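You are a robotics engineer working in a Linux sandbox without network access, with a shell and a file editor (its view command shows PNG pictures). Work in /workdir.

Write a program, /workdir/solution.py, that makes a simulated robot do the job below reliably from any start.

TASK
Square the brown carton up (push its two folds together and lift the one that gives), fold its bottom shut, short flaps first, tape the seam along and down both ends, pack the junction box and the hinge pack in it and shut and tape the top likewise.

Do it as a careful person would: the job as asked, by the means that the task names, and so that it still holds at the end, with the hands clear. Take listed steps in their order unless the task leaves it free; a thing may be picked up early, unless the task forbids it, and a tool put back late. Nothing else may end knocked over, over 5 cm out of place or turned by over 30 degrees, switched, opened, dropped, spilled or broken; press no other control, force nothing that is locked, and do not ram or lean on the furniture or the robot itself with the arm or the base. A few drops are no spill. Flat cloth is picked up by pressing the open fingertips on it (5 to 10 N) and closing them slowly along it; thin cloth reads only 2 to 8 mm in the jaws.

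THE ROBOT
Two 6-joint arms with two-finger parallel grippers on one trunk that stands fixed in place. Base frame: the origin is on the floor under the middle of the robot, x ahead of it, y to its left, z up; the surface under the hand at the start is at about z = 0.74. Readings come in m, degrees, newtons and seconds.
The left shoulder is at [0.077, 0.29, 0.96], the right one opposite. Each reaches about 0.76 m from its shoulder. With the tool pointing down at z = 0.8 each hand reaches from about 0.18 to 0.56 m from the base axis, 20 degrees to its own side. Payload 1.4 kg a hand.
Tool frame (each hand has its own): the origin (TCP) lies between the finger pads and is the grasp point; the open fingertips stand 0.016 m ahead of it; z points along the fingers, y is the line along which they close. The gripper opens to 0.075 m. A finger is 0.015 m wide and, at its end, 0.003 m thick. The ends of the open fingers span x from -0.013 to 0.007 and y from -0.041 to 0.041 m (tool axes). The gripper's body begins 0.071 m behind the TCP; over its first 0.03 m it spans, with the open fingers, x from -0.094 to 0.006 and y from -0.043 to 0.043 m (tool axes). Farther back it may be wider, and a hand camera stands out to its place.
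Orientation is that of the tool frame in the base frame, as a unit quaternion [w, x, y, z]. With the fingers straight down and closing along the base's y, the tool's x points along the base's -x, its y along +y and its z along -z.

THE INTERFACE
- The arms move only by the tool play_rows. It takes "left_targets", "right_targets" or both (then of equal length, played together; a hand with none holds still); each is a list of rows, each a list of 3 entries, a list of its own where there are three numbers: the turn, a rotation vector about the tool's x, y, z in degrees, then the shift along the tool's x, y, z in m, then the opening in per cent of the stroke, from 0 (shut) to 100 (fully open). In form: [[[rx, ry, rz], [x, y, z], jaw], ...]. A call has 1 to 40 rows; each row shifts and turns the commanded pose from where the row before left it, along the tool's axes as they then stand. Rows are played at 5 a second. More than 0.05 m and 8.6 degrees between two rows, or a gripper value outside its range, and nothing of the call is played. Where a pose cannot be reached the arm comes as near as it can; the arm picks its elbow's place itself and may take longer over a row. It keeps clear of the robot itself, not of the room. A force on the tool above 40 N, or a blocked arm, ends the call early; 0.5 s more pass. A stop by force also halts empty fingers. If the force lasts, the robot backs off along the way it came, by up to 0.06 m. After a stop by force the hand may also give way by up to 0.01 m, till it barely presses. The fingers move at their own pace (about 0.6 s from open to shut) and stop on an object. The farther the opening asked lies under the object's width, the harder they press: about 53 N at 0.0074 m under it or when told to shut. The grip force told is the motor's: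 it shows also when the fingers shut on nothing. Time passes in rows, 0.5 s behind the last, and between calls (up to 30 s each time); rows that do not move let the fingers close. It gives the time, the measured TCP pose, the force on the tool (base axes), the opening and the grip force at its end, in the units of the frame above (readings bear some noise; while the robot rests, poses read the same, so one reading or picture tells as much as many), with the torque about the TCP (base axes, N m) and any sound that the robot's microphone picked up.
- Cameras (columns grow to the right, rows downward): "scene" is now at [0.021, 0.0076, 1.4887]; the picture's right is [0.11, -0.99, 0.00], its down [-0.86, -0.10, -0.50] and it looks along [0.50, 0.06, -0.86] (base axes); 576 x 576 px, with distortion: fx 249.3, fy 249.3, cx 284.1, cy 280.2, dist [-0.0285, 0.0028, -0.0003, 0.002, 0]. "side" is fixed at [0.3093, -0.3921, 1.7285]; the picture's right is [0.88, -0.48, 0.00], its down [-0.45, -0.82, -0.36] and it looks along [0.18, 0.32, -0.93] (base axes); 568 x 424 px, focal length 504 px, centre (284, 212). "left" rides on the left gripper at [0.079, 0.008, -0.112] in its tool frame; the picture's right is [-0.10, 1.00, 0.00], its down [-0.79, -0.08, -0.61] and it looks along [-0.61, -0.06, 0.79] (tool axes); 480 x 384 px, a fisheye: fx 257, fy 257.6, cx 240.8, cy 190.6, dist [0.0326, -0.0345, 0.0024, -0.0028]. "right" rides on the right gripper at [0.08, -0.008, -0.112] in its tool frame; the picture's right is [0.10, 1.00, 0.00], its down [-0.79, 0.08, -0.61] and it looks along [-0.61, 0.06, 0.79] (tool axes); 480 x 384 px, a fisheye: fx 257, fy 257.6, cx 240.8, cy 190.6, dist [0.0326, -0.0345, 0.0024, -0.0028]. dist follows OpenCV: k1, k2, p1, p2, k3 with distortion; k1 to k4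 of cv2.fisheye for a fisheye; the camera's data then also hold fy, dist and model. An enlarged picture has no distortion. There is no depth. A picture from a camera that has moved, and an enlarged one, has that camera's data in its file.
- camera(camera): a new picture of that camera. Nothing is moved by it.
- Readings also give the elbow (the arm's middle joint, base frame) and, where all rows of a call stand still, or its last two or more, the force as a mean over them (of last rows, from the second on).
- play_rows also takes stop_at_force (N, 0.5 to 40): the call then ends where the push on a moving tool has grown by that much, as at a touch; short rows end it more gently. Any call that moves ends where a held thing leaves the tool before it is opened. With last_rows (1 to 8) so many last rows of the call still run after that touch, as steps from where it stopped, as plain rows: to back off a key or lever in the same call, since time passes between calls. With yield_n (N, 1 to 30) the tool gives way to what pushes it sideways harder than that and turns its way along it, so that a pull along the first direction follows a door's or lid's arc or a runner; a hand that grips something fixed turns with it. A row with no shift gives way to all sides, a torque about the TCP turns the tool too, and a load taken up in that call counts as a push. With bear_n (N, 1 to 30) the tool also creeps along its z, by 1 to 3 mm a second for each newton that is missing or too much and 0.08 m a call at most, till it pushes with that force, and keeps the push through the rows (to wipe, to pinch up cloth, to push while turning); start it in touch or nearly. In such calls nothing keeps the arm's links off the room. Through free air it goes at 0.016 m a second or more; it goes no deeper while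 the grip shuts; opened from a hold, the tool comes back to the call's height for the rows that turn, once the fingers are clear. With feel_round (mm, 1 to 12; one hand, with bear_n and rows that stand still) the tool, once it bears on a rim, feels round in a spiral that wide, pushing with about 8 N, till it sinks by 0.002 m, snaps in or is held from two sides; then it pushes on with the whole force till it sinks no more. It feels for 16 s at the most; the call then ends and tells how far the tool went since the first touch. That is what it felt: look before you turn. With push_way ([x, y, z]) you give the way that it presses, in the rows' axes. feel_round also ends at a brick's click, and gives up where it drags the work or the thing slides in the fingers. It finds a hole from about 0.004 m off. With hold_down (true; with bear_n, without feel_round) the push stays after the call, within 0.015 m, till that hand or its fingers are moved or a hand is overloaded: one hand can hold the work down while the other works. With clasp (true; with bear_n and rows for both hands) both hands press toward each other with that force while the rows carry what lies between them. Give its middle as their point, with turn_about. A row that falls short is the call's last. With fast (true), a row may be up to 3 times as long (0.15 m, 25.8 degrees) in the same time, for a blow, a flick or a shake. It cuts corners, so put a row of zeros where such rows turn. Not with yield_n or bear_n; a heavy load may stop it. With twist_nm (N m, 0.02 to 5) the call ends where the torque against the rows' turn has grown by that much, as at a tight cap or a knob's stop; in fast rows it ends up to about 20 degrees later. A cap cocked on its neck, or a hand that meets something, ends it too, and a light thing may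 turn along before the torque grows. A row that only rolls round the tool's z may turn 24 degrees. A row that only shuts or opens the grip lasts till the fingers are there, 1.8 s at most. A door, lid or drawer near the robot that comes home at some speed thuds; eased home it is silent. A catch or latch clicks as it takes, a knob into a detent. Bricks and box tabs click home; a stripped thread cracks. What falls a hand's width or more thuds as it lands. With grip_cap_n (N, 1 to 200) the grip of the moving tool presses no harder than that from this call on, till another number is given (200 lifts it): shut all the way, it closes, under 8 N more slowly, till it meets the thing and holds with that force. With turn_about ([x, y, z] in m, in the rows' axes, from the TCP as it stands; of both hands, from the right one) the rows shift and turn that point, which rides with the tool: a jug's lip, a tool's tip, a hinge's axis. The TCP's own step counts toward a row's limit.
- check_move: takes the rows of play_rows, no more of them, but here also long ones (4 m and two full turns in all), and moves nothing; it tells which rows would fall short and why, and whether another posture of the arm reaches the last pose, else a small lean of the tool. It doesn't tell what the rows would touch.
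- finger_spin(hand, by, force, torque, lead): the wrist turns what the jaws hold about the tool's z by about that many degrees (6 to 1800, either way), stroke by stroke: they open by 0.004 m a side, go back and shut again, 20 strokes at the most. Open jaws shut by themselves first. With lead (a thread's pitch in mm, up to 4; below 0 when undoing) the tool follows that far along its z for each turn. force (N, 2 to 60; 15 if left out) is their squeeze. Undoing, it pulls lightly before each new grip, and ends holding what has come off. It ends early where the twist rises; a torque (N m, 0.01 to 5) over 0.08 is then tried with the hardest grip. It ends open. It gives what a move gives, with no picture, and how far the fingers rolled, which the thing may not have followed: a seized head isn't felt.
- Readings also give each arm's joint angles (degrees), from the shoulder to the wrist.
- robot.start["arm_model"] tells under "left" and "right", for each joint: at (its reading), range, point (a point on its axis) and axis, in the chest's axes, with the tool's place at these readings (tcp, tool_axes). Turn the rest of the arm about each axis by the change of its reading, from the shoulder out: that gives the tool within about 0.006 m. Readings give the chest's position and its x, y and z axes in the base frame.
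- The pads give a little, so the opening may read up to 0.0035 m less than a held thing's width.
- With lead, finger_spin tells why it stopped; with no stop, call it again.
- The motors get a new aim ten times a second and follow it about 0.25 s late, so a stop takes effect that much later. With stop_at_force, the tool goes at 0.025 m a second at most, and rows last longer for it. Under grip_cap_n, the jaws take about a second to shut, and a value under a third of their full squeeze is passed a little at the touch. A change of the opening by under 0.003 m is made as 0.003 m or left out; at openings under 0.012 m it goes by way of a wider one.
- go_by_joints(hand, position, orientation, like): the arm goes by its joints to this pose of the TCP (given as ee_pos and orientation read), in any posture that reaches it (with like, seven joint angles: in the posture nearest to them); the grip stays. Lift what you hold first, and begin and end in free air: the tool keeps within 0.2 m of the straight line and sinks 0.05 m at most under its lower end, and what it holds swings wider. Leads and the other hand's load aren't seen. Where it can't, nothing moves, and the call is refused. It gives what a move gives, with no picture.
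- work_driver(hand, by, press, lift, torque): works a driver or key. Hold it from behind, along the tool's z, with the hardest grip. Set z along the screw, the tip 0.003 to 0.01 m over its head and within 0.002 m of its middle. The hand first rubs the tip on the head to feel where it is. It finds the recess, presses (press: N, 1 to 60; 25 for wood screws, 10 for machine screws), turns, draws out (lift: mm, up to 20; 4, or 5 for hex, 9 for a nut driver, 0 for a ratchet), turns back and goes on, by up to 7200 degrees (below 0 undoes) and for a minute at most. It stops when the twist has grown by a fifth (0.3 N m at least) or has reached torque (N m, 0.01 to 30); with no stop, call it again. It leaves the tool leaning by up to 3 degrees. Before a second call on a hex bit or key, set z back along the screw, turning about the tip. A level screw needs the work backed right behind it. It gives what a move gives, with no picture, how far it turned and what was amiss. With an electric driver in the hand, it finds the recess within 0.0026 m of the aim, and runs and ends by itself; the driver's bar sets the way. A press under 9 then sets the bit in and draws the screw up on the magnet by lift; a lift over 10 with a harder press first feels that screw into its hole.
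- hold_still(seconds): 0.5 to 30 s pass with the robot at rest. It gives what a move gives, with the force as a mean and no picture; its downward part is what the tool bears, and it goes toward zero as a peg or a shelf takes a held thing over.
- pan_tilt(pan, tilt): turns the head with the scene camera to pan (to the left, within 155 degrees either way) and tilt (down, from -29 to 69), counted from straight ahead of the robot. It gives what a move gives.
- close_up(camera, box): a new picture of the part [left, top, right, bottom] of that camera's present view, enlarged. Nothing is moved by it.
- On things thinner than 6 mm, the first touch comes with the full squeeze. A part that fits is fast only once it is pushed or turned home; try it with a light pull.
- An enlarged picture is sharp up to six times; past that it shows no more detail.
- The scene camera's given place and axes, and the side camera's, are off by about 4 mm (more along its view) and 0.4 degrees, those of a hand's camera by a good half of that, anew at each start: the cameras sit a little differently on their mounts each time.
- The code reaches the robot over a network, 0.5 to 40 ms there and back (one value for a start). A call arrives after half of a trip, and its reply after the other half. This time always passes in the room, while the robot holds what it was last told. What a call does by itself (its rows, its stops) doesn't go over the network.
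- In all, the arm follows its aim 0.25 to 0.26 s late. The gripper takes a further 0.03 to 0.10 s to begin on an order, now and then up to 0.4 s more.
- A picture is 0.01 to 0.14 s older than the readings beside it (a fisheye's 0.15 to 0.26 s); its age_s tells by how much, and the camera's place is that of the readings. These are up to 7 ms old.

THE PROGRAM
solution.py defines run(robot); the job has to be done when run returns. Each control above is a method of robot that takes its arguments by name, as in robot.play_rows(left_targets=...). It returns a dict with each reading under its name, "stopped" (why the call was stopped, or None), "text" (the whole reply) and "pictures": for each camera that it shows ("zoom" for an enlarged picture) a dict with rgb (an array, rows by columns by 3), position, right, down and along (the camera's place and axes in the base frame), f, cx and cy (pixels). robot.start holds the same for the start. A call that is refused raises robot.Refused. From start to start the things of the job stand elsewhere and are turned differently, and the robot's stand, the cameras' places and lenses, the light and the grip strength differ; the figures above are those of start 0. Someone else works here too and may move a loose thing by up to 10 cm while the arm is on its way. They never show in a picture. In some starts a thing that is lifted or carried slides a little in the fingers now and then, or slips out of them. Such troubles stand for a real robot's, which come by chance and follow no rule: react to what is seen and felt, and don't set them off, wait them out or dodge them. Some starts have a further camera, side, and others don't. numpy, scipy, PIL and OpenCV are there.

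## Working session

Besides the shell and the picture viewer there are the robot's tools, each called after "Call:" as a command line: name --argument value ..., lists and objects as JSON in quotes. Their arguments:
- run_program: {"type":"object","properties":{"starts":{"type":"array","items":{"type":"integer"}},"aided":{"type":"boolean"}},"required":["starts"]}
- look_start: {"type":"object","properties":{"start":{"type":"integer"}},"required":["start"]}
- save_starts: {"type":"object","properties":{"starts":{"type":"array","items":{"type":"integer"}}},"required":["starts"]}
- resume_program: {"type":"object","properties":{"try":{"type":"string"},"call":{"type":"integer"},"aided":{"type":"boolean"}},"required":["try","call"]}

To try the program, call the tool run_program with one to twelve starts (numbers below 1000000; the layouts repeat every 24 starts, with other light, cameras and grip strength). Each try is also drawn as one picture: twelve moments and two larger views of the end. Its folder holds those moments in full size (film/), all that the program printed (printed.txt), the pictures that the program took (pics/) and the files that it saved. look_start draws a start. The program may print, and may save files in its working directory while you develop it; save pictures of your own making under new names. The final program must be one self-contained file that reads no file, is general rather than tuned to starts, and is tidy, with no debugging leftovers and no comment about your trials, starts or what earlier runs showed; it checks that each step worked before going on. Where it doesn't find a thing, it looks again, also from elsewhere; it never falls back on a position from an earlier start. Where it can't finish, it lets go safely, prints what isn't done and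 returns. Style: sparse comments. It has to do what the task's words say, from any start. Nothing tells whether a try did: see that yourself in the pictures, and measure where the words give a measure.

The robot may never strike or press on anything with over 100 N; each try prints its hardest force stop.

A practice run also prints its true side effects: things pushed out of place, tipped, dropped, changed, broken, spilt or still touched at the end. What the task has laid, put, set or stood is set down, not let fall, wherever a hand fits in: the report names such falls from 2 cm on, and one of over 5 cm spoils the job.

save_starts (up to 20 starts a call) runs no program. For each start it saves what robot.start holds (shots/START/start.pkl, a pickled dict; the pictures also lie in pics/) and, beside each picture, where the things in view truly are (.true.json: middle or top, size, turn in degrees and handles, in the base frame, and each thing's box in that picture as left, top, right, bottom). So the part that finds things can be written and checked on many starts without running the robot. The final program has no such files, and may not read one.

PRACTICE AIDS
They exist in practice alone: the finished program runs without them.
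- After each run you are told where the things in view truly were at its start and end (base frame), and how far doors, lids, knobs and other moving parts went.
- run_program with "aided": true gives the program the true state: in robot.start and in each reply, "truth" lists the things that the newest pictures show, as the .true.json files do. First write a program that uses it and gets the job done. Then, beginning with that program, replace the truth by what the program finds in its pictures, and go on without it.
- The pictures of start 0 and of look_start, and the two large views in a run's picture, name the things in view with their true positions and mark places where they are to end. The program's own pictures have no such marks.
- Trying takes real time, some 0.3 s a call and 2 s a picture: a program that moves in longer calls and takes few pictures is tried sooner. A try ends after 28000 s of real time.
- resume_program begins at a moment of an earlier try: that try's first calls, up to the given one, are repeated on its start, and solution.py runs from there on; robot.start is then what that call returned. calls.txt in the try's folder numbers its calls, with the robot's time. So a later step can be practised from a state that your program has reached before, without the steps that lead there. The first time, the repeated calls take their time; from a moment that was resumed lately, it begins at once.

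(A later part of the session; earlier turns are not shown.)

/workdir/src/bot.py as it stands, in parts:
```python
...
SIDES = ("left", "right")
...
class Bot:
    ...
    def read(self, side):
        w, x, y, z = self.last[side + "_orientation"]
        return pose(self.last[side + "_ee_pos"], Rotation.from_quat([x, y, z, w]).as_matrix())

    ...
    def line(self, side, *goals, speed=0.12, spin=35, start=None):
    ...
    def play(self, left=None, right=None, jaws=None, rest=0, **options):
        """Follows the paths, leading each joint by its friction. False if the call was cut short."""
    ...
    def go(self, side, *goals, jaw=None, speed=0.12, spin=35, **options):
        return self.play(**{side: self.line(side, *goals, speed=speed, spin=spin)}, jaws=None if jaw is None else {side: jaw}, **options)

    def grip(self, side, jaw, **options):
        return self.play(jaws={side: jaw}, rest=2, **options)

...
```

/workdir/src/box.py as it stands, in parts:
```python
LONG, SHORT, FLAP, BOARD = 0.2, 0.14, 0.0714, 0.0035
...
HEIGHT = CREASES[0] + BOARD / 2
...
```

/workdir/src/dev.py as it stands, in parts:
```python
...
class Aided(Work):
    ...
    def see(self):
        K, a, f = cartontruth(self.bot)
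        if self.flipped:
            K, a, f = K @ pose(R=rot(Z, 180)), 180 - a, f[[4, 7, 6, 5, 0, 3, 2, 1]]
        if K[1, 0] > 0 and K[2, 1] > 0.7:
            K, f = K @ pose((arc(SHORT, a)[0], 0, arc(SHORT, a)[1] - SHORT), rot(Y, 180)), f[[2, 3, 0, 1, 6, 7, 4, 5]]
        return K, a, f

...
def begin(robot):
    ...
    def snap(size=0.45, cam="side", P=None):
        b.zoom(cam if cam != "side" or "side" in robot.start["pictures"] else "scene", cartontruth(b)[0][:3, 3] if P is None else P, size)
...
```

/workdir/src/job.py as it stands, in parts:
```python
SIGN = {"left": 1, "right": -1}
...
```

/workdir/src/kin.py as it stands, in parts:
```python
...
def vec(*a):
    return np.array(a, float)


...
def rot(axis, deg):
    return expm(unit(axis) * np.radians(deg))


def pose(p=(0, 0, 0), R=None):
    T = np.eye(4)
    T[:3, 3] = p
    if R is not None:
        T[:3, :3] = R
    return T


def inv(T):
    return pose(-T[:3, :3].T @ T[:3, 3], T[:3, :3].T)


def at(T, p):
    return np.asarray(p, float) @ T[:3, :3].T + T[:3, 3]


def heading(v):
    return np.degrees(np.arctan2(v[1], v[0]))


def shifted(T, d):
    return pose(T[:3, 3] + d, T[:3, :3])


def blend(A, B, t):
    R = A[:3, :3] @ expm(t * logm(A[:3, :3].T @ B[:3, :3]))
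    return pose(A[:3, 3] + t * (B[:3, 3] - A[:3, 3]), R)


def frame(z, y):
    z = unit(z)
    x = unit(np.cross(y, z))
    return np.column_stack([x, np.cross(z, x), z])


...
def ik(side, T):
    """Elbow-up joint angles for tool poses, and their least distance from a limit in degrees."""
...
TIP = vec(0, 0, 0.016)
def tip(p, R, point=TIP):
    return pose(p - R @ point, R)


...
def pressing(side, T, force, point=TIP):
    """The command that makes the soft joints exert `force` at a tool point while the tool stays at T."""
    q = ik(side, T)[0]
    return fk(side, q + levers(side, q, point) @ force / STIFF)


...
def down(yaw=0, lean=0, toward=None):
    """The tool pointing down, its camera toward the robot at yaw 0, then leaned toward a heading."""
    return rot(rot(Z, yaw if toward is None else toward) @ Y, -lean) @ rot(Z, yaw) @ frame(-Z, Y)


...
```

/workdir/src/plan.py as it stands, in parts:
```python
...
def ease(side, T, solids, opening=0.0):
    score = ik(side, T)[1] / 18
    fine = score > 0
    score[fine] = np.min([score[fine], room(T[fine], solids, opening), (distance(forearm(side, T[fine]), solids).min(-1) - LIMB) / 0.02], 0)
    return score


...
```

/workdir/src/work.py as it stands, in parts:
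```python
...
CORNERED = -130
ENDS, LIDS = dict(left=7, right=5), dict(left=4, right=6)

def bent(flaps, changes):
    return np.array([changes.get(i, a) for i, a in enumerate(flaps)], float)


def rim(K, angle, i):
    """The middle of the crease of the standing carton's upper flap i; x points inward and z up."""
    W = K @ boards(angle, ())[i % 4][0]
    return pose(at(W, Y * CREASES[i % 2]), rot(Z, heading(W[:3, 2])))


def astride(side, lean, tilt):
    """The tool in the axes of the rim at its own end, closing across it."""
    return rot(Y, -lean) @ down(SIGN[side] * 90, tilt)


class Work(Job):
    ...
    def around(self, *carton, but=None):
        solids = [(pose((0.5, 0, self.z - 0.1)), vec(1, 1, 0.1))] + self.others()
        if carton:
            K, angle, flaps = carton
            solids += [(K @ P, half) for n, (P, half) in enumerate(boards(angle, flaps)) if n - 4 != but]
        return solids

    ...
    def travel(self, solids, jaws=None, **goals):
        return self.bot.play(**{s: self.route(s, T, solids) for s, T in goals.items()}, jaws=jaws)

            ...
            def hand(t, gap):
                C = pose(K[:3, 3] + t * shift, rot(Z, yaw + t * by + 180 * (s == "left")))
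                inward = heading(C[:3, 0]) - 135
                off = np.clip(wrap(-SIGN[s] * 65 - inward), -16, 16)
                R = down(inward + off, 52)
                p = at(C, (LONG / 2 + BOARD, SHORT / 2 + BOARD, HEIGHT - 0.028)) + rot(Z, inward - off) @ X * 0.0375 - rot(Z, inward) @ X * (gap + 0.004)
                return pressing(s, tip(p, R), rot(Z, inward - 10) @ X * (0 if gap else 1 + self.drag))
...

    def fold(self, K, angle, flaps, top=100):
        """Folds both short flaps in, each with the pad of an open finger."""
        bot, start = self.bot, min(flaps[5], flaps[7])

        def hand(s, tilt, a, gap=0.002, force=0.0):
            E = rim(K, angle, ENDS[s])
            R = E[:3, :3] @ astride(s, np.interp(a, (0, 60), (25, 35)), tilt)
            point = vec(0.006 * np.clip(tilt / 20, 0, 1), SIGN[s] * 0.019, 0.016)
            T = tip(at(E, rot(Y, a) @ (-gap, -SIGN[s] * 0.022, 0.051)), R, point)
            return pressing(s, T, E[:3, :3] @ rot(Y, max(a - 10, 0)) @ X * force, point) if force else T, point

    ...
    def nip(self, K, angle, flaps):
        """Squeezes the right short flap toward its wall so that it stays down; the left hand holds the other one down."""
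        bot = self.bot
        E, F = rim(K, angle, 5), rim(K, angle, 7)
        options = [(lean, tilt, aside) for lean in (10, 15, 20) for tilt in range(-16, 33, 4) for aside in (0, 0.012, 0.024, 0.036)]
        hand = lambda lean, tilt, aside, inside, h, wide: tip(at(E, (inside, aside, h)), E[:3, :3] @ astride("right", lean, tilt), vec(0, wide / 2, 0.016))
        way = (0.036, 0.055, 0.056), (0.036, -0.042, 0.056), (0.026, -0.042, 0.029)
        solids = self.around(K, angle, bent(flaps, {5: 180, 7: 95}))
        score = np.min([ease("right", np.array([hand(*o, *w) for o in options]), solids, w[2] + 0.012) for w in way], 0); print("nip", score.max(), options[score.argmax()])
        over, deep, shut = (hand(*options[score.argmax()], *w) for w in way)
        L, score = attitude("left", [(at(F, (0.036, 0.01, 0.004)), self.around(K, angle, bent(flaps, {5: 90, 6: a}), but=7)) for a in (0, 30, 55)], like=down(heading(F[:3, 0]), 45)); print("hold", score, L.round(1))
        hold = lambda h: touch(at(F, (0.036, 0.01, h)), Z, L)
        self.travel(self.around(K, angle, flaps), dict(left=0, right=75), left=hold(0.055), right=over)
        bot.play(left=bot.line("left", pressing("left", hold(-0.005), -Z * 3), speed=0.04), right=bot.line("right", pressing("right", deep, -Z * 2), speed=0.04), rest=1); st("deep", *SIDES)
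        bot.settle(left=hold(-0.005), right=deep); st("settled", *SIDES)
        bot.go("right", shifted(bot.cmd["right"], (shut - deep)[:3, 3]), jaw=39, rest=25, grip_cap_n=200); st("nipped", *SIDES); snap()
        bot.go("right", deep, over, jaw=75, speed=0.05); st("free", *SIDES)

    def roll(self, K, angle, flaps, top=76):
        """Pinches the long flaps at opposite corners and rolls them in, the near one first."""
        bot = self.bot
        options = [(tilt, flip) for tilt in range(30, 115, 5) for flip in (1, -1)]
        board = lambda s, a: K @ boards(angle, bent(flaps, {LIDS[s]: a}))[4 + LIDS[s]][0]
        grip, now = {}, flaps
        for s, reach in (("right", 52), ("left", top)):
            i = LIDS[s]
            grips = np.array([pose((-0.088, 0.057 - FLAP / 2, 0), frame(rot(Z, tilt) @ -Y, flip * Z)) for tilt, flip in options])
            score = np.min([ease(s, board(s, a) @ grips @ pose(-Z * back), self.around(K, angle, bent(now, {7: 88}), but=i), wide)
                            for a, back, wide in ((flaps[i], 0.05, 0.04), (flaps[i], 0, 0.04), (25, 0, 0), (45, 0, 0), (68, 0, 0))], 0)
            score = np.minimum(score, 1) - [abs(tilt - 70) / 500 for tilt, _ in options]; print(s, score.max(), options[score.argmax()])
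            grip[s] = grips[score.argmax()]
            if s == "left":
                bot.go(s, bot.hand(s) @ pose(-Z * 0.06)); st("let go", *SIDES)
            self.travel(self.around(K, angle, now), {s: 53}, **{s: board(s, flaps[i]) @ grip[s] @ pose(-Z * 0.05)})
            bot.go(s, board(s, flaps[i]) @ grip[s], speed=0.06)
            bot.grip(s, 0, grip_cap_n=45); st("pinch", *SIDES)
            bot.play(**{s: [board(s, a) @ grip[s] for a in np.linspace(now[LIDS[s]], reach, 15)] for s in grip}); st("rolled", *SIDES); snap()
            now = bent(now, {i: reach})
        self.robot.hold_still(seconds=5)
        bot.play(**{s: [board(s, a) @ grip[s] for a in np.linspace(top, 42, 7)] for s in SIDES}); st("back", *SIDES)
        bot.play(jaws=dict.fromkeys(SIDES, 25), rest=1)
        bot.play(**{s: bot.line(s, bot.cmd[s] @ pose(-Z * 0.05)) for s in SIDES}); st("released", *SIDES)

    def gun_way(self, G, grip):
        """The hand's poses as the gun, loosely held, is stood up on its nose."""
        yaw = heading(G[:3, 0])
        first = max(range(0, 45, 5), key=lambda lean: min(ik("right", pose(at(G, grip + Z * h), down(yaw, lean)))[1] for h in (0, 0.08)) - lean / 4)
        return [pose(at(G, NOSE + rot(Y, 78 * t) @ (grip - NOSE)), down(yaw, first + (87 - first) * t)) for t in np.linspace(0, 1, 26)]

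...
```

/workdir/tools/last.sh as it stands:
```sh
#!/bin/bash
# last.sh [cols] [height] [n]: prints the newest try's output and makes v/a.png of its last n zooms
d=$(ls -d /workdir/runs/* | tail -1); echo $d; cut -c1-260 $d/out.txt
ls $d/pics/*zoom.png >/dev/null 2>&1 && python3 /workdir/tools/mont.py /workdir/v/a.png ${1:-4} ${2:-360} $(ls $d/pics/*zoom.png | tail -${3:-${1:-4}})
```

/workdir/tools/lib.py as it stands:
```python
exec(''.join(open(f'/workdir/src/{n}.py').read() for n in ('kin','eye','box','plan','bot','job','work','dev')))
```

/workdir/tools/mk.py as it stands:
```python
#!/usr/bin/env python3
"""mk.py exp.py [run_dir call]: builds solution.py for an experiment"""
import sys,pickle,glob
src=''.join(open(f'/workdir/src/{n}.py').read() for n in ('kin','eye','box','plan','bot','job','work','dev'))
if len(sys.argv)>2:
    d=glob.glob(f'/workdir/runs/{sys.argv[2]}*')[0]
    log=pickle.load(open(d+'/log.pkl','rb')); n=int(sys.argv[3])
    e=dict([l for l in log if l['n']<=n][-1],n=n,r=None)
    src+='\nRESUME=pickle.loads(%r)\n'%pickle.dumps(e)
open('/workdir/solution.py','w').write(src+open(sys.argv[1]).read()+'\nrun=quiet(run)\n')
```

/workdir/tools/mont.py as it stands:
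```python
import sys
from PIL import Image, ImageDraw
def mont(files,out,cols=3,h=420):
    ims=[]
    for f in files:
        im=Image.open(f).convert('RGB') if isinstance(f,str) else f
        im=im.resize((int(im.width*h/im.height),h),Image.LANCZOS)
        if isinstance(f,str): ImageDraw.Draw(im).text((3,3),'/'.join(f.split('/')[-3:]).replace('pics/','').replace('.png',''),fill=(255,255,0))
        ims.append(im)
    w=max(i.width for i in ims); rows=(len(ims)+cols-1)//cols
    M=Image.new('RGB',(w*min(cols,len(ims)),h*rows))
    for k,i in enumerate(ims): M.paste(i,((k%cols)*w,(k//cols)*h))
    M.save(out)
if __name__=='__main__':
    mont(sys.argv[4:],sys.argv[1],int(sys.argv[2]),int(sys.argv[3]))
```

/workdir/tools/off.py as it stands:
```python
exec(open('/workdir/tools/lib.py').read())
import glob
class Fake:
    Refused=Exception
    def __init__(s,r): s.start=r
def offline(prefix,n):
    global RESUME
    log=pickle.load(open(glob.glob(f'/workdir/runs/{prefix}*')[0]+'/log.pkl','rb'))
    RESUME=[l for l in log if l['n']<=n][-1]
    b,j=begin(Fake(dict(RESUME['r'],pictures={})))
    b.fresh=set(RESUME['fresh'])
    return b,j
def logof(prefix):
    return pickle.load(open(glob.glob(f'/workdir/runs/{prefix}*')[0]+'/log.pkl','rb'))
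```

View /workdir/v/a.png

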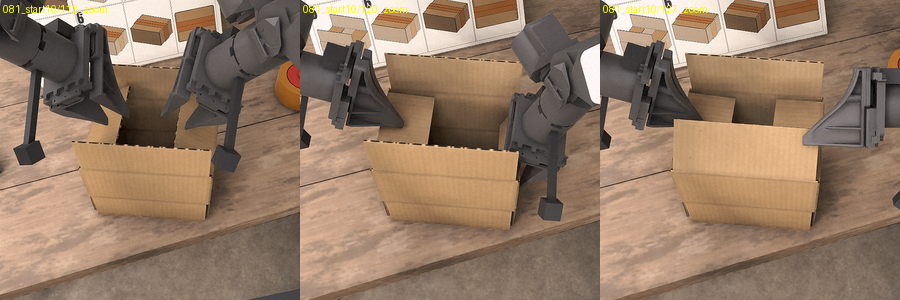

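```bash
cd /workdir; python3 - <<'E'
s=open('src/work.py').read()
s=s.replace("dict(left=4, right=6)","dict(left=6, right=4)")
s=s.replace("pose((-0.088, 0.057 - FLAP / 2, 0), frame(rot(Z, tilt) @ -Y, flip * Z))","pose((0.088, 0.057 - FLAP / 2, 0), frame(rot(Z, -tilt) @ -Y, flip * Z))")
s=s.replace("(0.036, 0.01, ","(0.036, -0.022, ").replace("{5: 90, 6: a}","{5: 90, 4: a}").replace("the near one first","the far one first")
s=s.replace("bot.go(s, bot.hand(s) @ pose(-Z * 0.06)); st(","bot.go(s, shifted(bot.hand(s) @ pose(-Z * 0.03), Z * 0.02)); st(")
open('src/work.py','w').write(s)
E
cat > /tmp/a.py <<'E'
exec(open('/workdir/tools/off.py').read())
b,j=offline('080',72)
j.travel=lambda *a,**k:None
b.play=lambda *a,**k:True
st=snap=lambda *a,**k:None
class R: 
    def hold_still(s,**k): pass
j.robot=R()
for z in (0.865,0.795):
  for x,y,yaw in ((0.4,-0.04,-108),(0.45,-0.04,-108),(0.45,0.03,-108),(0.52,-0.04,-108),(0.54,-0.04,-100),(0.45,-0.04,-115)):
    print('--',z,x,y,yaw)
    K=pose((x,y,z),rot(Z,yaw)@rot(X,90)); f=np.zeros(8); f[:4]=90*(z<0.8)
    j.nip(K,90,bent(f,{5:55,7:55})); j.roll(K,90,bent(f,{5:90,7:90}))
E
python3 /tmp/a.py | grep -v '^ \[' | cut -c1-40 | paste -s -d' ' | sed 's/--/\n/g'
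cat > exp/e47.py <<'E'

def run(robot):
    b,j=begin(robot)
    j.nip(*j.see())
    j.roll(*j.see())
    snap(0.5,"scene")
E
python3 tools/mk.py exp/e47.py 081 86
```

```text
 0.865 0.4 -0.04 -108 nip 0.8220940049393984 (20, 12, 0.024) hold 1.0 [[ 0.1  0.9 -0.3] right 0.12772214805483736 (80, 1) left -1.8008366418110748 (85, -1) 
 0.865 0.45 -0.04 -108 nip 0.8220940049393957 (20, 12, 0.024) hold 1.0 [[-0.1  1.  -0.2] right 0.6181762353244598 (75, 1) left -2.5979397398490653 (85, -1) 
 0.865 0.45 0.03 -108 nip 0.8220940049393984 (20, 12, 0.024) hold 1.0 [[-0.1  1.  -0.2] right 0.6181762353244611 (75, 1) left -2.657500375747933 (85, -1) 
 0.865 0.52 -0.04 -108 nip 0.8220940049393957 (20, 12, 0.024) hold 1.0 [[-0.3  1.  -0.1] right 0.7607463123400592 (80, 1) left -2.932224533936433 (65, -1) 
 0.865 0.54 -0.04 -100 nip 0.8220940049394012 (20, 12, 0.024) hold 1.0 [[-0.   1.  -0.1] right 0.618176235324459 (75, 1) left -2.6979172503829574 (75, -1) 
 0.865 0.45 -0.04 -115 nip 0.8220940049394012 (20, 12, 0.024) hold 1.0 [[ 0.1  1.  -0.3] right 0.46921211861275686 (75, 1) left -2.987663487867003 (50, -1) 
 0.795 0.4 -0.04 -108 nip 0.8220940049393984 (20, 12, 0.024) hold 1.0 [[ 0.1  0.9 -0.3] right -0.43235533577757335 (35, -1) left -1.4211121509215885 (85, -1) 
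 0.795 0.45 -0.04 -108 nip 0.8220940049394012 (20, 12, 0.024) hold 1.0 [[-0.1  1.  -0.2] right 0.08493624444664821 (50, 1) left -2.3330581523468052 (85, -1) 
 0.795 0.45 0.03 -108 nip 0.8220940049393984 (20, 12, 0.024) hold 1.0 [[-0.1  1.  -0.2] right 0.08493624444664821 (50, 1) left -2.3839836544905175 (85, -1) 
 0.795 0.52 -0.04 -108 nip 0.8220940049393957 (20, 12, 0.024) hold 1.0 [[-0.3  1.  -0.1] right 0.31410646873047976 (75, 1) left -2.5814743751610276 (70, -1) 
 0.795 0.54 -0.04 -100 nip 0.8220940049394012 (20, 12, 0.024) hold 1.0 [[-0.   1.  -0.1] right 0.618176235324459 (75, 1) left -2.297649516246771 (80, -1) 
 0.795 0.45 -0.04 -115 nip 0.8220940049394012 (20, 12, 0.024) hold 1.0 [[ 0.1  1.  -0.3] right 0.08493624444665099 (50, 1) left -2.6212406753395094 (55, -1)
```

Call:
resume_program --try "081_start10" --call 86 --aided true

```text
start 10: the program ran to its end; ended at 196 s after 14 calls; force stops 0; side effects: carton back bottom is still touched; picture: runs/082_start10/film.png
truly, at the start (base frame, m): brown carton middle [0.485, -0.015, 0.75], turned -84.0 degrees; junction box middle [0.399, 0.188, 0.769], turned -84.0 degrees; brown carton inside top [0.446, -0.019, 0.822], turned -84.0 degrees; hinge pack middle [0.544, 0.283, 0.765], turned 23.0 degrees; brown carton right bottom flap middle [0.425, -0.192, 0.753], turned to -0.0 degrees (shut 90.0, open 0.0); red tape gun middle [0.555, -0.399, 0.777], turned 6.0 degrees; brown carton back bottom flap middle [0.418, -0.162, 0.759], turned to 0.0 degrees (shut 90.0, open 0.0); brown carton back wall middle [0.499, -0.154, 0.759], turned to 178.0 degrees (shut 90.0, open 0.0)
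truly, at the end (base frame, m): brown carton middle [0.357, -0.026, 0.865], turned -108.0 degrees; junction box middle [0.392, 0.347, 0.769], turned -85.0 degrees; brown carton inside top [0.425, -0.047, 0.905], turned -108.0 degrees; hinge pack middle [0.544, 0.283, 0.765], turned 23.0 degrees; brown carton right bottom flap middle [0.405, -0.113, 0.907], turned to 90.6 degrees (shut 90.0, open 0.0); brown carton left bottom flap middle [0.443, 0.014, 0.91], turned to 85.0 degrees (shut 90.0, open 0.0); brown carton right wall middle [0.394, -0.147, 0.866], turned to 87.7 degrees (shut 90.0, open 0.0); brown carton back bottom flap middle [0.465, -0.066, 0.934], turned to 50.6 degrees (shut 90.0, open 0.0); brown carton left wall middle [0.456, 0.047, 0.866], turned to 87.7 degrees (shut 90.0, open 0.0); brown carton front bottom flap middle [0.357, -0.026, 0.946], turned to 1.0 degrees (shut 90.0, open 0.0); brown carton back wall middle [0.492, -0.074, 0.866], turned to 92.3 degrees (shut 90.0, open 0.0); brown carton right top flap middle [0.394, -0.147, 0.788], turned to 1.1 degrees (shut 90.0, open 0.0); brown carton left top flap middle [0.456, 0.048, 0.788], turned to -1.2 degrees (shut 90.0, open 0.0); brown carton back top flap middle [0.492, -0.074, 0.785], turned to 0.8 degrees (shut 90.0, open 0.0); brown carton front top flap middle [0.358, -0.026, 0.784], turned to 0.8 degrees (shut 90.0, open 0.0); red tape gun middle [0.555, -0.399, 0.777], turned 6.0 degrees
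truly, parts that move: brown carton right bottom flap turns from 90 (shut) to 0 (open) degrees: -0 at the start, -0 to 153.2 on the way, 90.6 at the end; brown carton back bottom flap turns from 90 (shut) to 0 (open) degrees: 0 at the start, -4.4 to 50.6 on the way, 50.6 at the end; brown carton back wall turns from 90 (shut) to 0 (open) degrees: 178 at the start, 90.1 to 178 on the way, 92.3 at the end; brown carton left bottom flap turns from 90 (shut) to 0 (open) degrees: 0 at the start, 0 to 100.3 on the way, 85 at the end; brown carton front bottom flap turns from 90 (shut) to 0 (open) degrees: 1.2 at the start, 1 to 1.2 on the way, 1 at the end; brown carton left wall turns from 90 (shut) to 0 (open) degrees: 87.7 at the start, 87.4 to 89.9 on the way, 87.7 at the end; brown carton right wall turns from 90 (shut) to 0 (open) degrees: 87.7 at the start, 87.4 to 89.9 on the way, 87.7 at the end; brown carton back top flap turns from 90 (shut) to 0 (open) degrees: -0.9 at the start, -0.9 to 0.8 on the way, 0.8 at the end
```

```bash
cd /workdir; tools/last.sh 5 300
```

```text
/workdir/runs/082_start10
nip 0.8883129188540353 (20, 4, 0.036)
hold 1.0 [[-0.1  1.  -0.2]
 [ 0.7 -0.1 -0.7]
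 [-0.7 -0.2 -0.6]]
[88] deep K[0.434 -0.043 0.865] ypr[-106 0 -90] th 87 FRBL [1 141 -4 95 0 1 1 -1] L[-64 -42 -22] F[-1 -2 6] o0.0 R[92 9 -32] F[0 2 5] o56.6
[90] settled K[0.434 -0.043 0.865] ypr[-106 0 -90] th 87 FRBL [1 142 -4 98 0 1 1 -1] L[-63 -42 -25] F[4 0 4] o0.0 R[92 10 -33] F[5 3 1] o57.0
[91] nipped K[0.43 -0.048 0.865] ypr[-107 0 -90] th 89 FRBL [1 153 -4 97 0 1 1 -1] L[-68 -43 -24] F[4 -1 4] o0.0 R[88 8 -34] F[0 1 -2] o29.1
[94] free K[0.43 -0.048 0.865] ypr[-107 0 -90] th 89 FRBL [1 91 -4 97 0 1 1 -1] L[-68 -43 -23] F[3 -1 3] o0.0 R[85 -87 -32] F[0 -1 -2] o56.0
right 0.6469109832756647 (75, 1)
[97] pinch K[0.427 -0.049 0.865] ypr[-108 0 -90] th 90 L[-70 -43 -21] F[4 -1 4] o0.0 R[72 -95 81] F[0 0 1] o2.6
[98] rolled K[0.424 -0.047 0.865] ypr[-108 0 -90] th 88 FRBL [1 91 50 94 2 1 1 -1] L[-69 -44 -19] F[4 0 4] o0.0 R[77 -75 41] F[0 -1 4] o2.6
left -2.03402374434375 (85, -1)
[100] let go K[0.425 -0.047 0.866] ypr[-108 0 -90] th 88 FRBL [1 91 51 85 1 1 1 -1] L[-91 -85 -17] F[1 -2 -1] o0.0 R[77 -75 41] F[0 -1 3] o2.6
!! limit left -24.0 [ -5.  58. -13. 112.  77. -24.]
Traceback (most recent call last):
  File "solution.py", line 997, in run
    fn(robot)
    ~~^^^^^^^
  File "solution.py", line 1110, in run
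    j.roll(*j.see())
    ~~~~~~^^^^^^^^^^
  File "solution.py", line 861, in roll
    self.travel(self.around(K, angle, now), {s: 53}, **{s: board(s, flaps[i]) @ grip[s] @ pose(-Z * 0.05)})
    ~~~~~~~~~~~^^^^^^^^^^^^^^^^^^^^^^^^^^^^^^^^^^^^^^^^^^^^^^^^^^^^^^^^^^^^^^^^^^^^^^^^^^^^^^^^^^^^^^^^^^^^
  File "solution.py", line 674, in travel
    return self.bot.play(**{s: self.route(s, T, solids) for s, T in goals.items()}, jaws=jaws)
           ~~~~~~~~~~~~~^^^^^^^^^^^^^^^^^^^^^^^^^^^^^^^^^^^^^^^^^^^^^^^^^^^^^^^^^^^^^^^^^^^^^^
  File "solution.py", line 460, in play
    if margin < -10: raise Halt("out of reach")
                     ^^^^^^^^^^^^^^^^^^^^^^^^^^
<run_path>.Halt: out of reach
```

View /workdir/v/a.png

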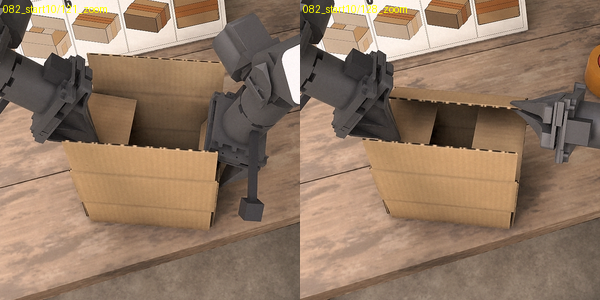

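```bash
cd /workdir; cp src/work.py exp/work_v2.py; python3 - <<'E'
s=open('src/work.py').read()
a=s.index("    def fold(self"); b=s.index("    def nip")
new='''    def fold(self, K, angle, flaps, top, steady=0.0, **jobs):
        """Folds flaps in, each with the pad of an open finger; a job is the flap and the place along its crease."""
        bot, wide = self.bot, 0.038
        start = min(flaps[i] for i, _ in jobs.values())

        def hand(s, style, a, gap=0.002, force=0.0):
            (i, aside), (first, last, tilt, flip) = jobs[s], style
            E, lean = rim(K, angle, i), np.interp(a, (0, 90), (first, last))
            R = E[:3, :3] @ astride(flip, lean, tilt)
            point = vec(np.clip(tilt / 3000, -0.004, 0.006), flip * wide / 2, 0.016)
            T = tip(at(E, rot(Y, a) @ (-gap - 0.02 * np.radians(max(-lean - a, 0)), aside, 0.051)), R, point)
            return pressing(s, T, E[:3, :3] @ rot(Y, max(a - 10, 0)) @ X * force - Z * min(steady, 2 * force), point) if force else T

        options = [(first, first + more, tilt, flip) for first in range(-35, 30, 10) for more in (-20, -5, 10, 25) for tilt in range(-16, 70, 8) for flip in (1, -1)]
        styles = {}
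        for s, (i, _) in jobs.items():
            score = np.min([ease(s, np.array([shifted(hand(s, o, a), Z * up) for o in options]), self.around(K, angle, bent(flaps, {n: a for n, _ in jobs.values()}), but=i), wide)
                            for a, up in zip((start, *np.linspace(start, min(top, 75), 4)), (0.03, 0, 0, 0, 0))], 0)
            score = np.minimum(score, 1) + [-abs(o[0] - 25) / 500 - abs(o[1] - 35) / 500 - abs(o[2] - 16) / 500 for o in options]
            styles[s] = options[score.argmax()]; print("fold", s, score.max().round(2), styles[s])
        way = lambda s, *args, **more: hand(s, styles[s], *args, **more)
        ready = {s: way(s, flaps[i], 0.011) for s, (i, _) in jobs.items()}
        self.travel(self.around(K, angle, flaps), dict.fromkeys(jobs, 51), **{s: shifted(T, Z * 0.035) for s, T in ready.items()})
        bot.play(**{s: bot.line(s, T, way(s, start, force=1), speed=0.04) for s, T in ready.items()}); st("touch", *SIDES)
        now, force = start, 2.5
        for _ in range(14):
            aim = min(now + 14, top)
            ok = bot.play(**{s: [blend(bot.cmd[s], way(s, aim, force=force), t) for t in (0.5, 1)] for s in jobs})
            slant = lambda poses: heading(sum(at(inv(rim(K, angle, jobs[s][0])) @ T, TIP + Y * styles[s][3] * wide / 2) for s, T in poses.items())[::-2])
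            now = aim + slant({s: bot.hand(s) for s in jobs}) - slant({s: way(s, aim) for s in jobs}); st(f"fold {now:.0f} {force:.1f}", *SIDES)
            force = np.clip(force + np.clip((aim - now - 3) / 5, -1, 2), 1, 9)
            if not ok or now > top - 6:
                break
        self.robot.hold_still(seconds=3); snap()
        bot.play(**{s: [way(s, top - 30 * t, force=force * max(0, 0.6 - t)) for t in np.linspace(0.2, 1, 5)] for s in jobs})
        bot.play(**{s: bot.line(s, shifted(bot.cmd[s] @ pose(-Z * 0.03), Z * 0.03), speed=0.07) for s in jobs}); st("released", *SIDES)

'''
s=s[:a]+new+s[b:]
s=s.replace('''def astride(side, lean, tilt):
    """The tool in the axes of the rim at its own end, closing across it."""
    return rot(Y, -lean) @ down(SIGN[side] * 90, tilt)''','''def astride(flip, lean, tilt):
    """The tool in the axes of a rim, closing across it."""
    return rot(Y, -lean) @ down(flip * 90, tilt)''').replace('astride("right", lean','astride(-1, lean')
open('src/work.py','w').write(s)
E
cat > /tmp/a.py <<'E'
exec(open('/workdir/tools/off.py').read())
b,j=offline('080',72)
class Stop(Exception): pass
def tr(*a,**k): raise Stop
j.travel=tr
import time
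for z in (0.865,0.795):
  for x,y,yaw in ((0.4,-0.04,-108),(0.45,-0.04,-108),(0.45,0.03,-108),(0.52,-0.04,-108),(0.54,-0.04,-100),(0.45,-0.04,-115)):
    print('--',z,x,y,yaw)
    K=pose((x,y,z),rot(Z,yaw)@rot(X,90)); f=np.zeros(8); f[:4]=90*(z<0.8)
    for g,top,jobs in (({},100,dict(left=(7,-0.022),right=(5,0.022))),({5:90,7:90},80,dict(right=(4,0.07))),({5:90,7:90,4:90},85,dict(right=(6,-0.03)))):
      t=time.time()
      try: j.fold(K,90,bent(f,g),top,**jobs)
      except Stop: pass
print(time.time()-t)
E
python3 /tmp/a.py | grep -v '^ \[' | sed 's/fold //' | paste -s -d' ' | sed 's/--/\n/g'
```

```text
 0.865 0.4 -0.04 -108 left 1.0 (25, 35, 16, 1) right 1.0 (25, 35, 16, -1) right 0.92 (25, 35, 56, -1) right 1.0 (25, 35, 16, 1) 
 0.865 0.45 -0.04 -108 left 0.92 (25, 5, 24, 1) right 1.0 (25, 35, 16, -1) right 0.9 (25, 35, 64, -1) right 1.0 (25, 35, 16, 1) 
 0.865 0.45 0.03 -108 left 0.92 (25, 5, 24, 1) right 1.0 (25, 35, 16, -1) right 0.92 (25, 35, 56, -1) right 1.0 (25, 35, 16, 1) 
 0.865 0.52 -0.04 -108 left 0.45 (25, 5, 32, 1) right 1.0 (25, 35, 16, -1) right 0.85 (5, 30, 64, -1) right 1.0 (25, 35, 16, 1) 
 0.865 0.54 -0.04 -100 left 0.45 (25, 5, 32, 1) right 1.0 (25, 35, 16, -1) right 0.79 (-15, 10, 56, -1) right 1.0 (25, 35, 16, 1) 
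 0.865 0.45 -0.04 -115 left 0.78 (25, 50, 24, 1) right 1.0 (25, 35, 16, -1) right 0.93 (25, 35, 48, -1) right 1.0 (25, 35, 16, 1) 
 0.795 0.4 -0.04 -108 left 1.0 (25, 35, 16, 1) right 1.0 (25, 35, 16, -1) right 0.94 (25, 35, 40, -1) right 1.0 (25, 35, 16, 1) 
 0.795 0.45 -0.04 -108 left 1.0 (25, 35, 16, 1) right 1.0 (25, 35, 16, -1) right 0.94 (25, 35, 48, -1) right 1.0 (25, 35, 16, 1) 
 0.795 0.45 0.03 -108 left 1.0 (25, 35, 16, 1) right 1.0 (25, 35, 16, -1) right 0.94 (25, 35, 48, -1) right 1.0 (25, 35, 16, 1) 
 0.795 0.52 -0.04 -108 left 0.74 (25, 35, 24, 1) right 1.0 (25, 35, 16, -1) right 0.89 (5, 30, 48, -1) right 1.0 (25, 35, 16, 1) 
 0.795 0.54 -0.04 -100 left 0.8 (25, 50, 24, 1) right 1.0 (25, 35, 16, -1) right 0.83 (-5, 20, 56, -1) right 1.0 (25, 35, 16, 1) 
 0.795 0.45 -0.04 -115 left 0.92 (25, 5, 24, 1) right 1.0 (25, 35, 16, -1) right 0.95 (25, 35, 40, -1) right 1.0 (25, 35, 16, 1) 1.2299227714538574
```

```bash
cd /workdir; sed -i 's/for first in range(-35, 30, 10) for more in (-20, -5, 10, 25)/for first in ((-40, -30) if steady else (15, 25)) for more in (-20, -5, 10, 25, 40, 55)/' src/work.py
sed -i 's/({},100,dict(left=(7,-0.022),right=(5,0.022))),//; s/dict(right=(4,0.07))),.*):$/dict(right=(4,0.07),steady=5)),({5:90,7:90},80,dict(right=(4,0.04),steady=5))):/' /tmp/a.py; python3 /tmp/a.py | grep -v '^ \[' | sed 's/fold //' | paste -s -d' ' | sed 's/--/\n/g'
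```

```text
 0.865 0.4 -0.04 -108 right 0.85 (-30, 25, 24, -1) right 0.85 (-30, 25, 24, -1) 
 0.865 0.45 -0.04 -108 right 0.84 (-30, 10, 16, -1) right 0.84 (-30, 25, 32, -1) 
 0.865 0.45 0.03 -108 right 0.84 (-30, 25, 32, -1) right 0.82 (-30, 25, 40, -1) 
 0.865 0.52 -0.04 -108 right 0.81 (-30, -5, 16, -1) right 0.81 (-30, 25, 48, -1) 
 0.865 0.54 -0.04 -100 right 0.78 (-30, -5, 32, -1) right 0.78 (-30, -5, 32, -1) 
 0.865 0.45 -0.04 -115 right 0.85 (-30, 25, 24, -1) right 0.84 (-30, 10, 16, -1) 
 0.795 0.4 -0.04 -108 right 0.87 (-30, 25, 16, -1) right 0.87 (-30, 25, 16, -1) 
 0.795 0.45 -0.04 -108 right 0.85 (-30, 25, 24, -1) right 0.85 (-30, 25, 24, -1) 
 0.795 0.45 0.03 -108 right 0.85 (-30, 25, 24, -1) right 0.84 (-30, 25, 32, -1) 
 0.795 0.52 -0.04 -108 right 0.82 (-30, 10, 24, -1) right 0.82 (-30, 25, 40, -1) 
 0.795 0.54 -0.04 -100 right 0.81 (-30, -5, 16, -1) right 0.79 (-30, -5, 24, -1) 
 0.795 0.45 -0.04 -115 right 0.87 (-30, 25, 16, -1) right 0.87 (-30, 25, 16, -1) 0.5054025650024414
```

```bash
cd /workdir; python3 - <<'E'
s=open('src/work.py').read()
a=s.index("    def roll(self"); b=s.index("    def gun_way")
new='''    def press(self, K, angle, flaps, both=True):
        """Presses the far long flap, or both, flat with the left hand and keeps it there."""
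        bot, U = self.bot, K[:3, 0]
        R = down(heading(U) + 18, 45)
        place = lambda h: tip(at(K, (-0.07, HEIGHT + h, 0 if both else -0.036)), R, vec(0.006, 0, 0.016))
        self.travel(self.around(K, angle, flaps), dict(left=100 * both), left=place(0.075)); st("over", "left")
        bot.go("left", place(0.03), speed=0.05); st("on", "left")
        bot.go("left", pressing("left", place(0.015), -Z * 5), speed=0.04, jaw=80 * both); st("on", "left")
        bot.go("left", pressing("left", place(0), -Z * 16), speed=0.05, jaw=60 * both, rest=1); st("on", "left")

    def shut(self):
        self.fold(*self.see(), 100, left=(7, -0.022), right=(5, 0.022))
        self.nip(*self.see())
        self.shut2()

    def shut2(self):
        self.fold(*self.see(), 85, 5, right=(4, 0.06))
        self.bot.go("left", shifted(self.bot.hand("left") @ pose(-Z * 0.02), Z * 0.03))
        self.press(*self.see(), False)
        self.fold(*self.see(), 88, right=(6, -0.02))
        self.bot.go("left", shifted(self.bot.hand("left"), Z * 0.07)); st("shut")

'''
s=s[:a]+new+s[b:]
s=s.replace("{5: 90, 4: a}), but=7)) for a in (0, 30, 55)]","{5: 90, 4: a}), but=7)) for a in (0, 30, 55, 80)]").replace("(0.036, -0.022, ","(0.036, -0.03, ")
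open('src/work.py','w').write(s)
E
cat > exp/e47.py <<'E'

def run(robot):
    b,j=begin(robot)
    j.nip(*j.see())
    j.shut2()
    snap(0.5,"scene")
    j.press(*j.see())
    snap(0.5,"scene")
E
python3 tools/mk.py exp/e47.py 081 86
```

```text
(no output)
```

Call:
resume_program --try "081_start10" --call 86 --aided true

```text
start 10: the program ran to its end; ended at 202 s after 19 calls; force stops 0; side effects: none; picture: runs/083_start10/film.png
truly, at the start (base frame, m): brown carton middle [0.485, -0.015, 0.75], turned -84.0 degrees; junction box middle [0.399, 0.188, 0.769], turned -84.0 degrees; brown carton inside top [0.446, -0.019, 0.822], turned -84.0 degrees; hinge pack middle [0.544, 0.283, 0.765], turned 23.0 degrees; brown carton right bottom flap middle [0.425, -0.192, 0.753], turned to -0.0 degrees (shut 90.0, open 0.0); red tape gun middle [0.555, -0.399, 0.777], turned 6.0 degrees; brown carton back bottom flap middle [0.418, -0.162, 0.759], turned to 0.0 degrees (shut 90.0, open 0.0); brown carton back wall middle [0.499, -0.154, 0.759], turned to 178.0 degrees (shut 90.0, open 0.0)
truly, at the end (base frame, m): brown carton middle [0.332, 0.002, 0.865], turned -129.0 degrees; junction box middle [0.392, 0.347, 0.769], turned -85.0 degrees; brown carton inside top [0.388, -0.043, 0.904], turned -129.0 degrees; hinge pack middle [0.544, 0.283, 0.765], turned 23.0 degrees; brown carton left bottom flap middle [0.436, 0.014, 0.926], turned to 57.4 degrees (shut 90.0, open 0.0); brown carton back bottom flap middle [0.448, -0.085, 0.946], turned to -1.4 degrees (shut 90.0, open 0.0); brown carton front bottom flap middle [0.333, 0.001, 0.946], turned to 1.0 degrees (shut 90.0, open 0.0); brown carton left wall middle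 [0.454, 0.038, 0.865], turned to 92.1 degrees (shut 90.0, open 0.0); brown carton right bottom flap middle [0.347, -0.092, 0.907], turned to 90.2 degrees (shut 90.0, open 0.0); brown carton back wall middle [0.447, -0.085, 0.865], turned to 87.9 degrees (shut 90.0, open 0.0); brown carton right wall middle [0.326, -0.121, 0.865], turned to 92.1 degrees (shut 90.0, open 0.0); brown carton left top flap middle [0.454, 0.038, 0.787], turned to -1.2 degrees (shut 90.0, open 0.0); brown carton front top flap middle [0.333, 0.001, 0.784], turned to 0.7 degrees (shut 90.0, open 0.0); brown carton back top flap middle [0.447, -0.085, 0.784], turned to -0.1 degrees (shut 90.0, open 0.0); brown carton right top flap middle [0.326, -0.12, 0.787], turned to 1.1 degrees (shut 90.0, open 0.0); red tape gun middle [0.555, -0.399, 0.777], turned 6.0 degrees
truly, parts that move: brown carton right bottom flap turns from 90 (shut) to 0 (open) degrees: -0 at the start, -0 to 152.8 on the way, 90.2 at the end; brown carton back bottom flap turns from 90 (shut) to 0 (open) degrees: 0 at the start, -7 to 3.1 on the way, -1.4 at the end; brown carton back wall turns from 90 (shut) to 0 (open) degrees: 178 at the start, 87.4 to 178 on the way, 87.9 at the end; brown carton left bottom flap turns from 90 (shut) to 0 (open) degrees: 54.4 at the start, 54.4 to 100.5 on the way, 57.4 at the end; brown carton front bottom flap turns from 90 (shut) to 0 (open) degrees: 1 at the start, 1 to 1 on the way, 1 at the end; brown carton left wall turns from 90 (shut) to 0 (open) degrees: 87.4 at the start, 87.2 to 92.6 on the way, 92.1 at the end; brown carton right wall turns from 90 (shut) to 0 (open) degrees: 87.4 at the start, 87.2 to 92.6 on the way, 92.1 at the end; brown carton right top flap turns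 from 90 (shut) to 0 (open) degrees: 1.1 at the start, 1.1 to 1.1 on the way, 1.1 at the end
```

```bash
cd /workdir; tools/last.sh 5 300
```

```text
/workdir/runs/083_start10
nip 0.8883129188540353 (20, 4, 0.036)
hold 1.0 [[-0.1  1.  -0.2]
 [ 0.8 -0.1 -0.6]
 [-0.6 -0.2 -0.8]]
[88] deep K[0.434 -0.043 0.865] ypr[-106 0 -90] th 87 FRBL [1 141 -4 100 0 1 1 -1] L[-64 -39 -30] F[-1 -2 5] o0.0 R[92 9 -32] F[0 2 5] o56.6
[90] settled K[0.432 -0.045 0.865] ypr[-106 0 -90] th 87 FRBL [1 143 -4 95 0 1 1 -1] L[-66 -44 -32] F[1 -1 2] o0.0 R[92 11 -32] F[3 2 0] o57.0
[91] nipped K[0.43 -0.048 0.865] ypr[-107 0 -90] th 88 FRBL [1 153 -4 94 0 1 1 -1] L[-68 -44 -32] F[1 -1 2] o0.0 R[88 7 -34] F[1 1 -1] o29.1
[94] free K[0.43 -0.048 0.865] ypr[-107 0 -90] th 88 FRBL [1 90 -4 94 0 1 1 -1] L[-68 -44 -32] F[2 -2 2] o0.0 R[85 -87 -31] F[0 0 -2] o56.0
fold right 0.84 (-30, 10, 16, -1)
[96] touch K[0.425 -0.049 0.865] ypr[-109 0 -90] th 91 L[-69 -44 -31] F[2 0 3] o0.0 R[56 -85 79] F[5 2 2] o38.4
[97] fold 23 2.5 K[0.406 -0.047 0.865] ypr[-117 0 -90] th 93 FRBL [1 90 1 94 2 1 0 -1] L[-71 -44 -28] F[-1 -1 2] o0.0 R[49 -76 77] F[-1 -3 1] o38.4
[98] fold 44 1.5 K[0.398 -0.045 0.865] ypr[-121 0 -90] th 93 L[-72 -44 -27] F[1 0 3] o0.0 R[49 -75 70] F[-1 -3 1] o38.1
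[99] fold 60 1.0 K[0.395 -0.044 0.865] ypr[-123 0 -90] th 93 L[-72 -44 -28] F[0 -1 2] o0.0 R[45 -68 65] F[-2 -3 0] o38.1
[100] fold 82 1.0 K[0.392 -0.044 0.865] ypr[-124 0 -90] th 93 L[-72 -44 -27] F[1 -1 2] o0.0 R[42 -55 63] F[-2 -3 -1] o38.1
[104] released K[0.386 -0.043 0.866] ypr[-129 -1 -90] th 93 L[-73 -44 -27] F[1 0 3] o0.0 R[36 -133 77] F[-2 -1 -2] o38.1
!! limit left -11.2 [-27.  52. -59.  91.  45.  82.]
Traceback (most recent call last):
  File "solution.py", line 998, in run
    fn(robot)
    ~~^^^^^^^
  File "solution.py", line 1111, in run
    j.shut2()
    ~~~~~~~^^
  File "solution.py", line 868, in shut2
    self.press(*self.see(), False)
    ~~~~~~~~~~^^^^^^^^^^^^^^^^^^^^
  File "solution.py", line 855, in press
    self.travel(self.around(K, angle, flaps), dict(left=100 * both), left=place(0.075)); st("over", "left")
    ~~~~~~~~~~~^^^^^^^^^^^^^^^^^^^^^^^^^^^^^^^^^^^^^^^^^^^^^^^^^^^^^^^^^^^^^^^^^^^^^^^^
  File "solution.py", line 674, in travel
    return self.bot.play(**{s: self.route(s, T, solids) for s, T in goals.items()}, jaws=jaws)
           ~~~~~~~~~~~~~^^^^^^^^^^^^^^^^^^^^^^^^^^^^^^^^^^^^^^^^^^^^^^^^^^^^^^^^^^^^^^^^^^^^^^
  File "solution.py", line 460, in play
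    if margin < -10: raise Halt("out of reach")
                     ^^^^^^^^^^^^^^^^^^^^^^^^^^
<run_path>.Halt: out of reach
```

View /workdir/v/a.png

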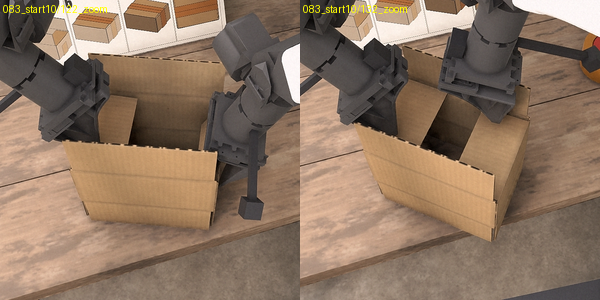

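```bash
cd /workdir; python3 - <<'E'
s=open('src/work.py').read()
a=s.index("    def press(self")
new='''    def roll(self, K, angle, flaps, top=62):
        """Pinches the far long flap at its right corner, rolls it in and hands it over to the left hand."""
        bot, E = self.bot, rim(K, angle, 4)
        hand = lambda lead, tilt, a: E @ pose(rot(Y, a) @ (0, 0.086, 0.057), astride(-1, -max(a, lead), tilt))
        options = [(lead, tilt) for lead in (0, 12, 24) for tilt in range(0, 100, 5)]
        score = np.min([ease("right", np.array([hand(*o, a) for o in options]) @ pose(-Z * back), self.around(K, angle, bent(flaps, {4: a}), but=4), wide)
                        for a, back, wide in ((flaps[4], 0.05, 0.04), (flaps[4], 0, 0.04), (30, 0, 0), (top, 0, 0), (top - 12, 0.05, 0.02))], 0)
        score = np.minimum(score, 1) - [lead / 150 + abs(tilt - 65) / 500 for lead, tilt in options]; print("roll", score.max().round(2), options[score.argmax()])
        way = lambda a: hand(*options[score.argmax()], a)
        self.travel(self.around(K, angle, flaps), dict(right=53), right=way(flaps[4]) @ pose(-Z * 0.05))
        bot.go("right", way(flaps[4]), speed=0.06)
        bot.grip("right", 0, grip_cap_n=45); st("pinch", *SIDES)
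        bot.play(right=[way(a) for a in np.linspace(flaps[4], top, 14)], rest=10); st("rolled", *SIDES); snap()
        bot.play(right=[way(a) for a in np.linspace(top, top - 12, 3)], left=bot.line("left", shifted(bot.hand("left") @ pose(-Z * 0.03), Z * 0.03))); st("left up", *SIDES)
        self.press(K, angle, bent(flaps, {4: top - 12}), False)

'''
s=s[:a]+new+s[a:]
s=s.replace('''        bot.go("left", place(0.03), speed=0.05); st("on", "left")
''','''        bot.go("left", place(0.03), speed=0.05); st("on", "left")
        if not both:
            bot.grip("right", 25)
            bot.go("right", bot.cmd["right"] @ pose(-Z * 0.05)); st("handed", *SIDES)
''').replace('''        self.fold(*self.see(), 85, 5, right=(4, 0.06))
        self.bot.go("left", shifted(self.bot.hand("left") @ pose(-Z * 0.02), Z * 0.03))
        self.press(*self.see(), False)
''','''        self.roll(*self.see())
''').replace("0 if both else -0.036","0 if both else -0.03").replace("place(0.075)","place(0.065)")
s=s.replace("top, steady=0.0, **jobs","top, **jobs").replace(" - Z * min(steady, 2 * force)","").replace("-gap - 0.02 * np.radians(max(-lean - a, 0))","-gap")
s=s.replace("for first in ((-40, -30) if steady else (15, 25)) for more in (-20, -5, 10, 25, 40, 55)","for first in (15, 25) for more in (-20, -5, 10)")
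open('src/work.py','w').write(s)
E
cat > /tmp/a.py <<'E'
exec(open('/workdir/tools/off.py').read())
b,j=offline('080',72)
class Stop(Exception): pass
def tr(*a,**k): raise Stop
j.travel=tr
for z in (0.865,0.795):
  for x,y,yaw in ((0.4,-0.04,-108),(0.45,-0.04,-108),(0.45,0.03,-108),(0.52,-0.04,-108),(0.54,-0.04,-100),(0.45,-0.04,-115)):
    print('--',z,x,y,yaw)
    K=pose((x,y,z),rot(Z,yaw)@rot(X,90)); f=np.zeros(8); f[:4]=90*(z<0.8)
    try: j.roll(K,90,bent(f,{5:90,7:90}))
    except Stop: pass
    print([[int(ik("left",tip(at(K,(-0.07,HEIGHT+h,-0.03)),down(yaw+d,l),vec(0.006,0,0.016)))[1]) for h in (0,0.065)] for d,l in ((18,45),(30,45),(18,55),(30,55),(18,35))])
E
python3 /tmp/a.py | paste -s -d' ' | sed 's/--/\n/g'; python3 tools/mk.py exp/e47.py 081 86
```

```text
 0.865 0.4 -0.04 -108 roll 0.34 (0, 70) [[42, 26], [54, 38], [38, 38], [46, 46], [29, 13]] 
 0.865 0.45 -0.04 -108 roll 0.75 (12, 80) [[20, 5], [33, 18], [31, 17], [45, 35], [8, -6]] 
 0.865 0.45 0.03 -108 roll 0.86 (0, 80) [[26, 11], [41, 25], [33, 19], [39, 39], [18, 2]] 
 0.865 0.52 -0.04 -108 roll 0.8 (24, 80) [[-11, -24], [2, -10], [-1, -13], [17, 4], [-21, -35]] 
 0.865 0.54 -0.04 -100 roll 0.61 (0, 75) [[-6, -19], [6, -6], [6, -5], [23, 10], [-19, -32]] 
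 0.865 0.45 -0.04 -115 roll 0.64 (0, 80) [[7, -6], [22, 7], [15, 2], [35, 21], [-1, -15]] 
 0.795 0.4 -0.04 -108 roll -0.05 (0, 20) [[48, 43], [54, 54], [38, 38], [46, 46], [43, 30]] 
 0.795 0.45 -0.04 -108 roll 0.28 (0, 65) [[31, 21], [45, 34], [37, 32], [45, 45], [20, 9]] 
 0.795 0.45 0.03 -108 roll 0.28 (0, 65) [[38, 27], [49, 42], [34, 34], [39, 39], [30, 19]] 
 0.795 0.52 -0.04 -108 roll 0.61 (0, 75) [[-1, -10], [13, 3], [7, 0], [26, 18], [-10, -20]] 
 0.795 0.54 -0.04 -100 roll 0.61 (0, 75) [[3, -5], [16, 7], [15, 7], [32, 23], [-8, -18]] 
 0.795 0.45 -0.04 -115 roll 0.08 (0, 60) [[18, 8], [33, 23], [25, 16], [40, 36], [10, 0]]
```

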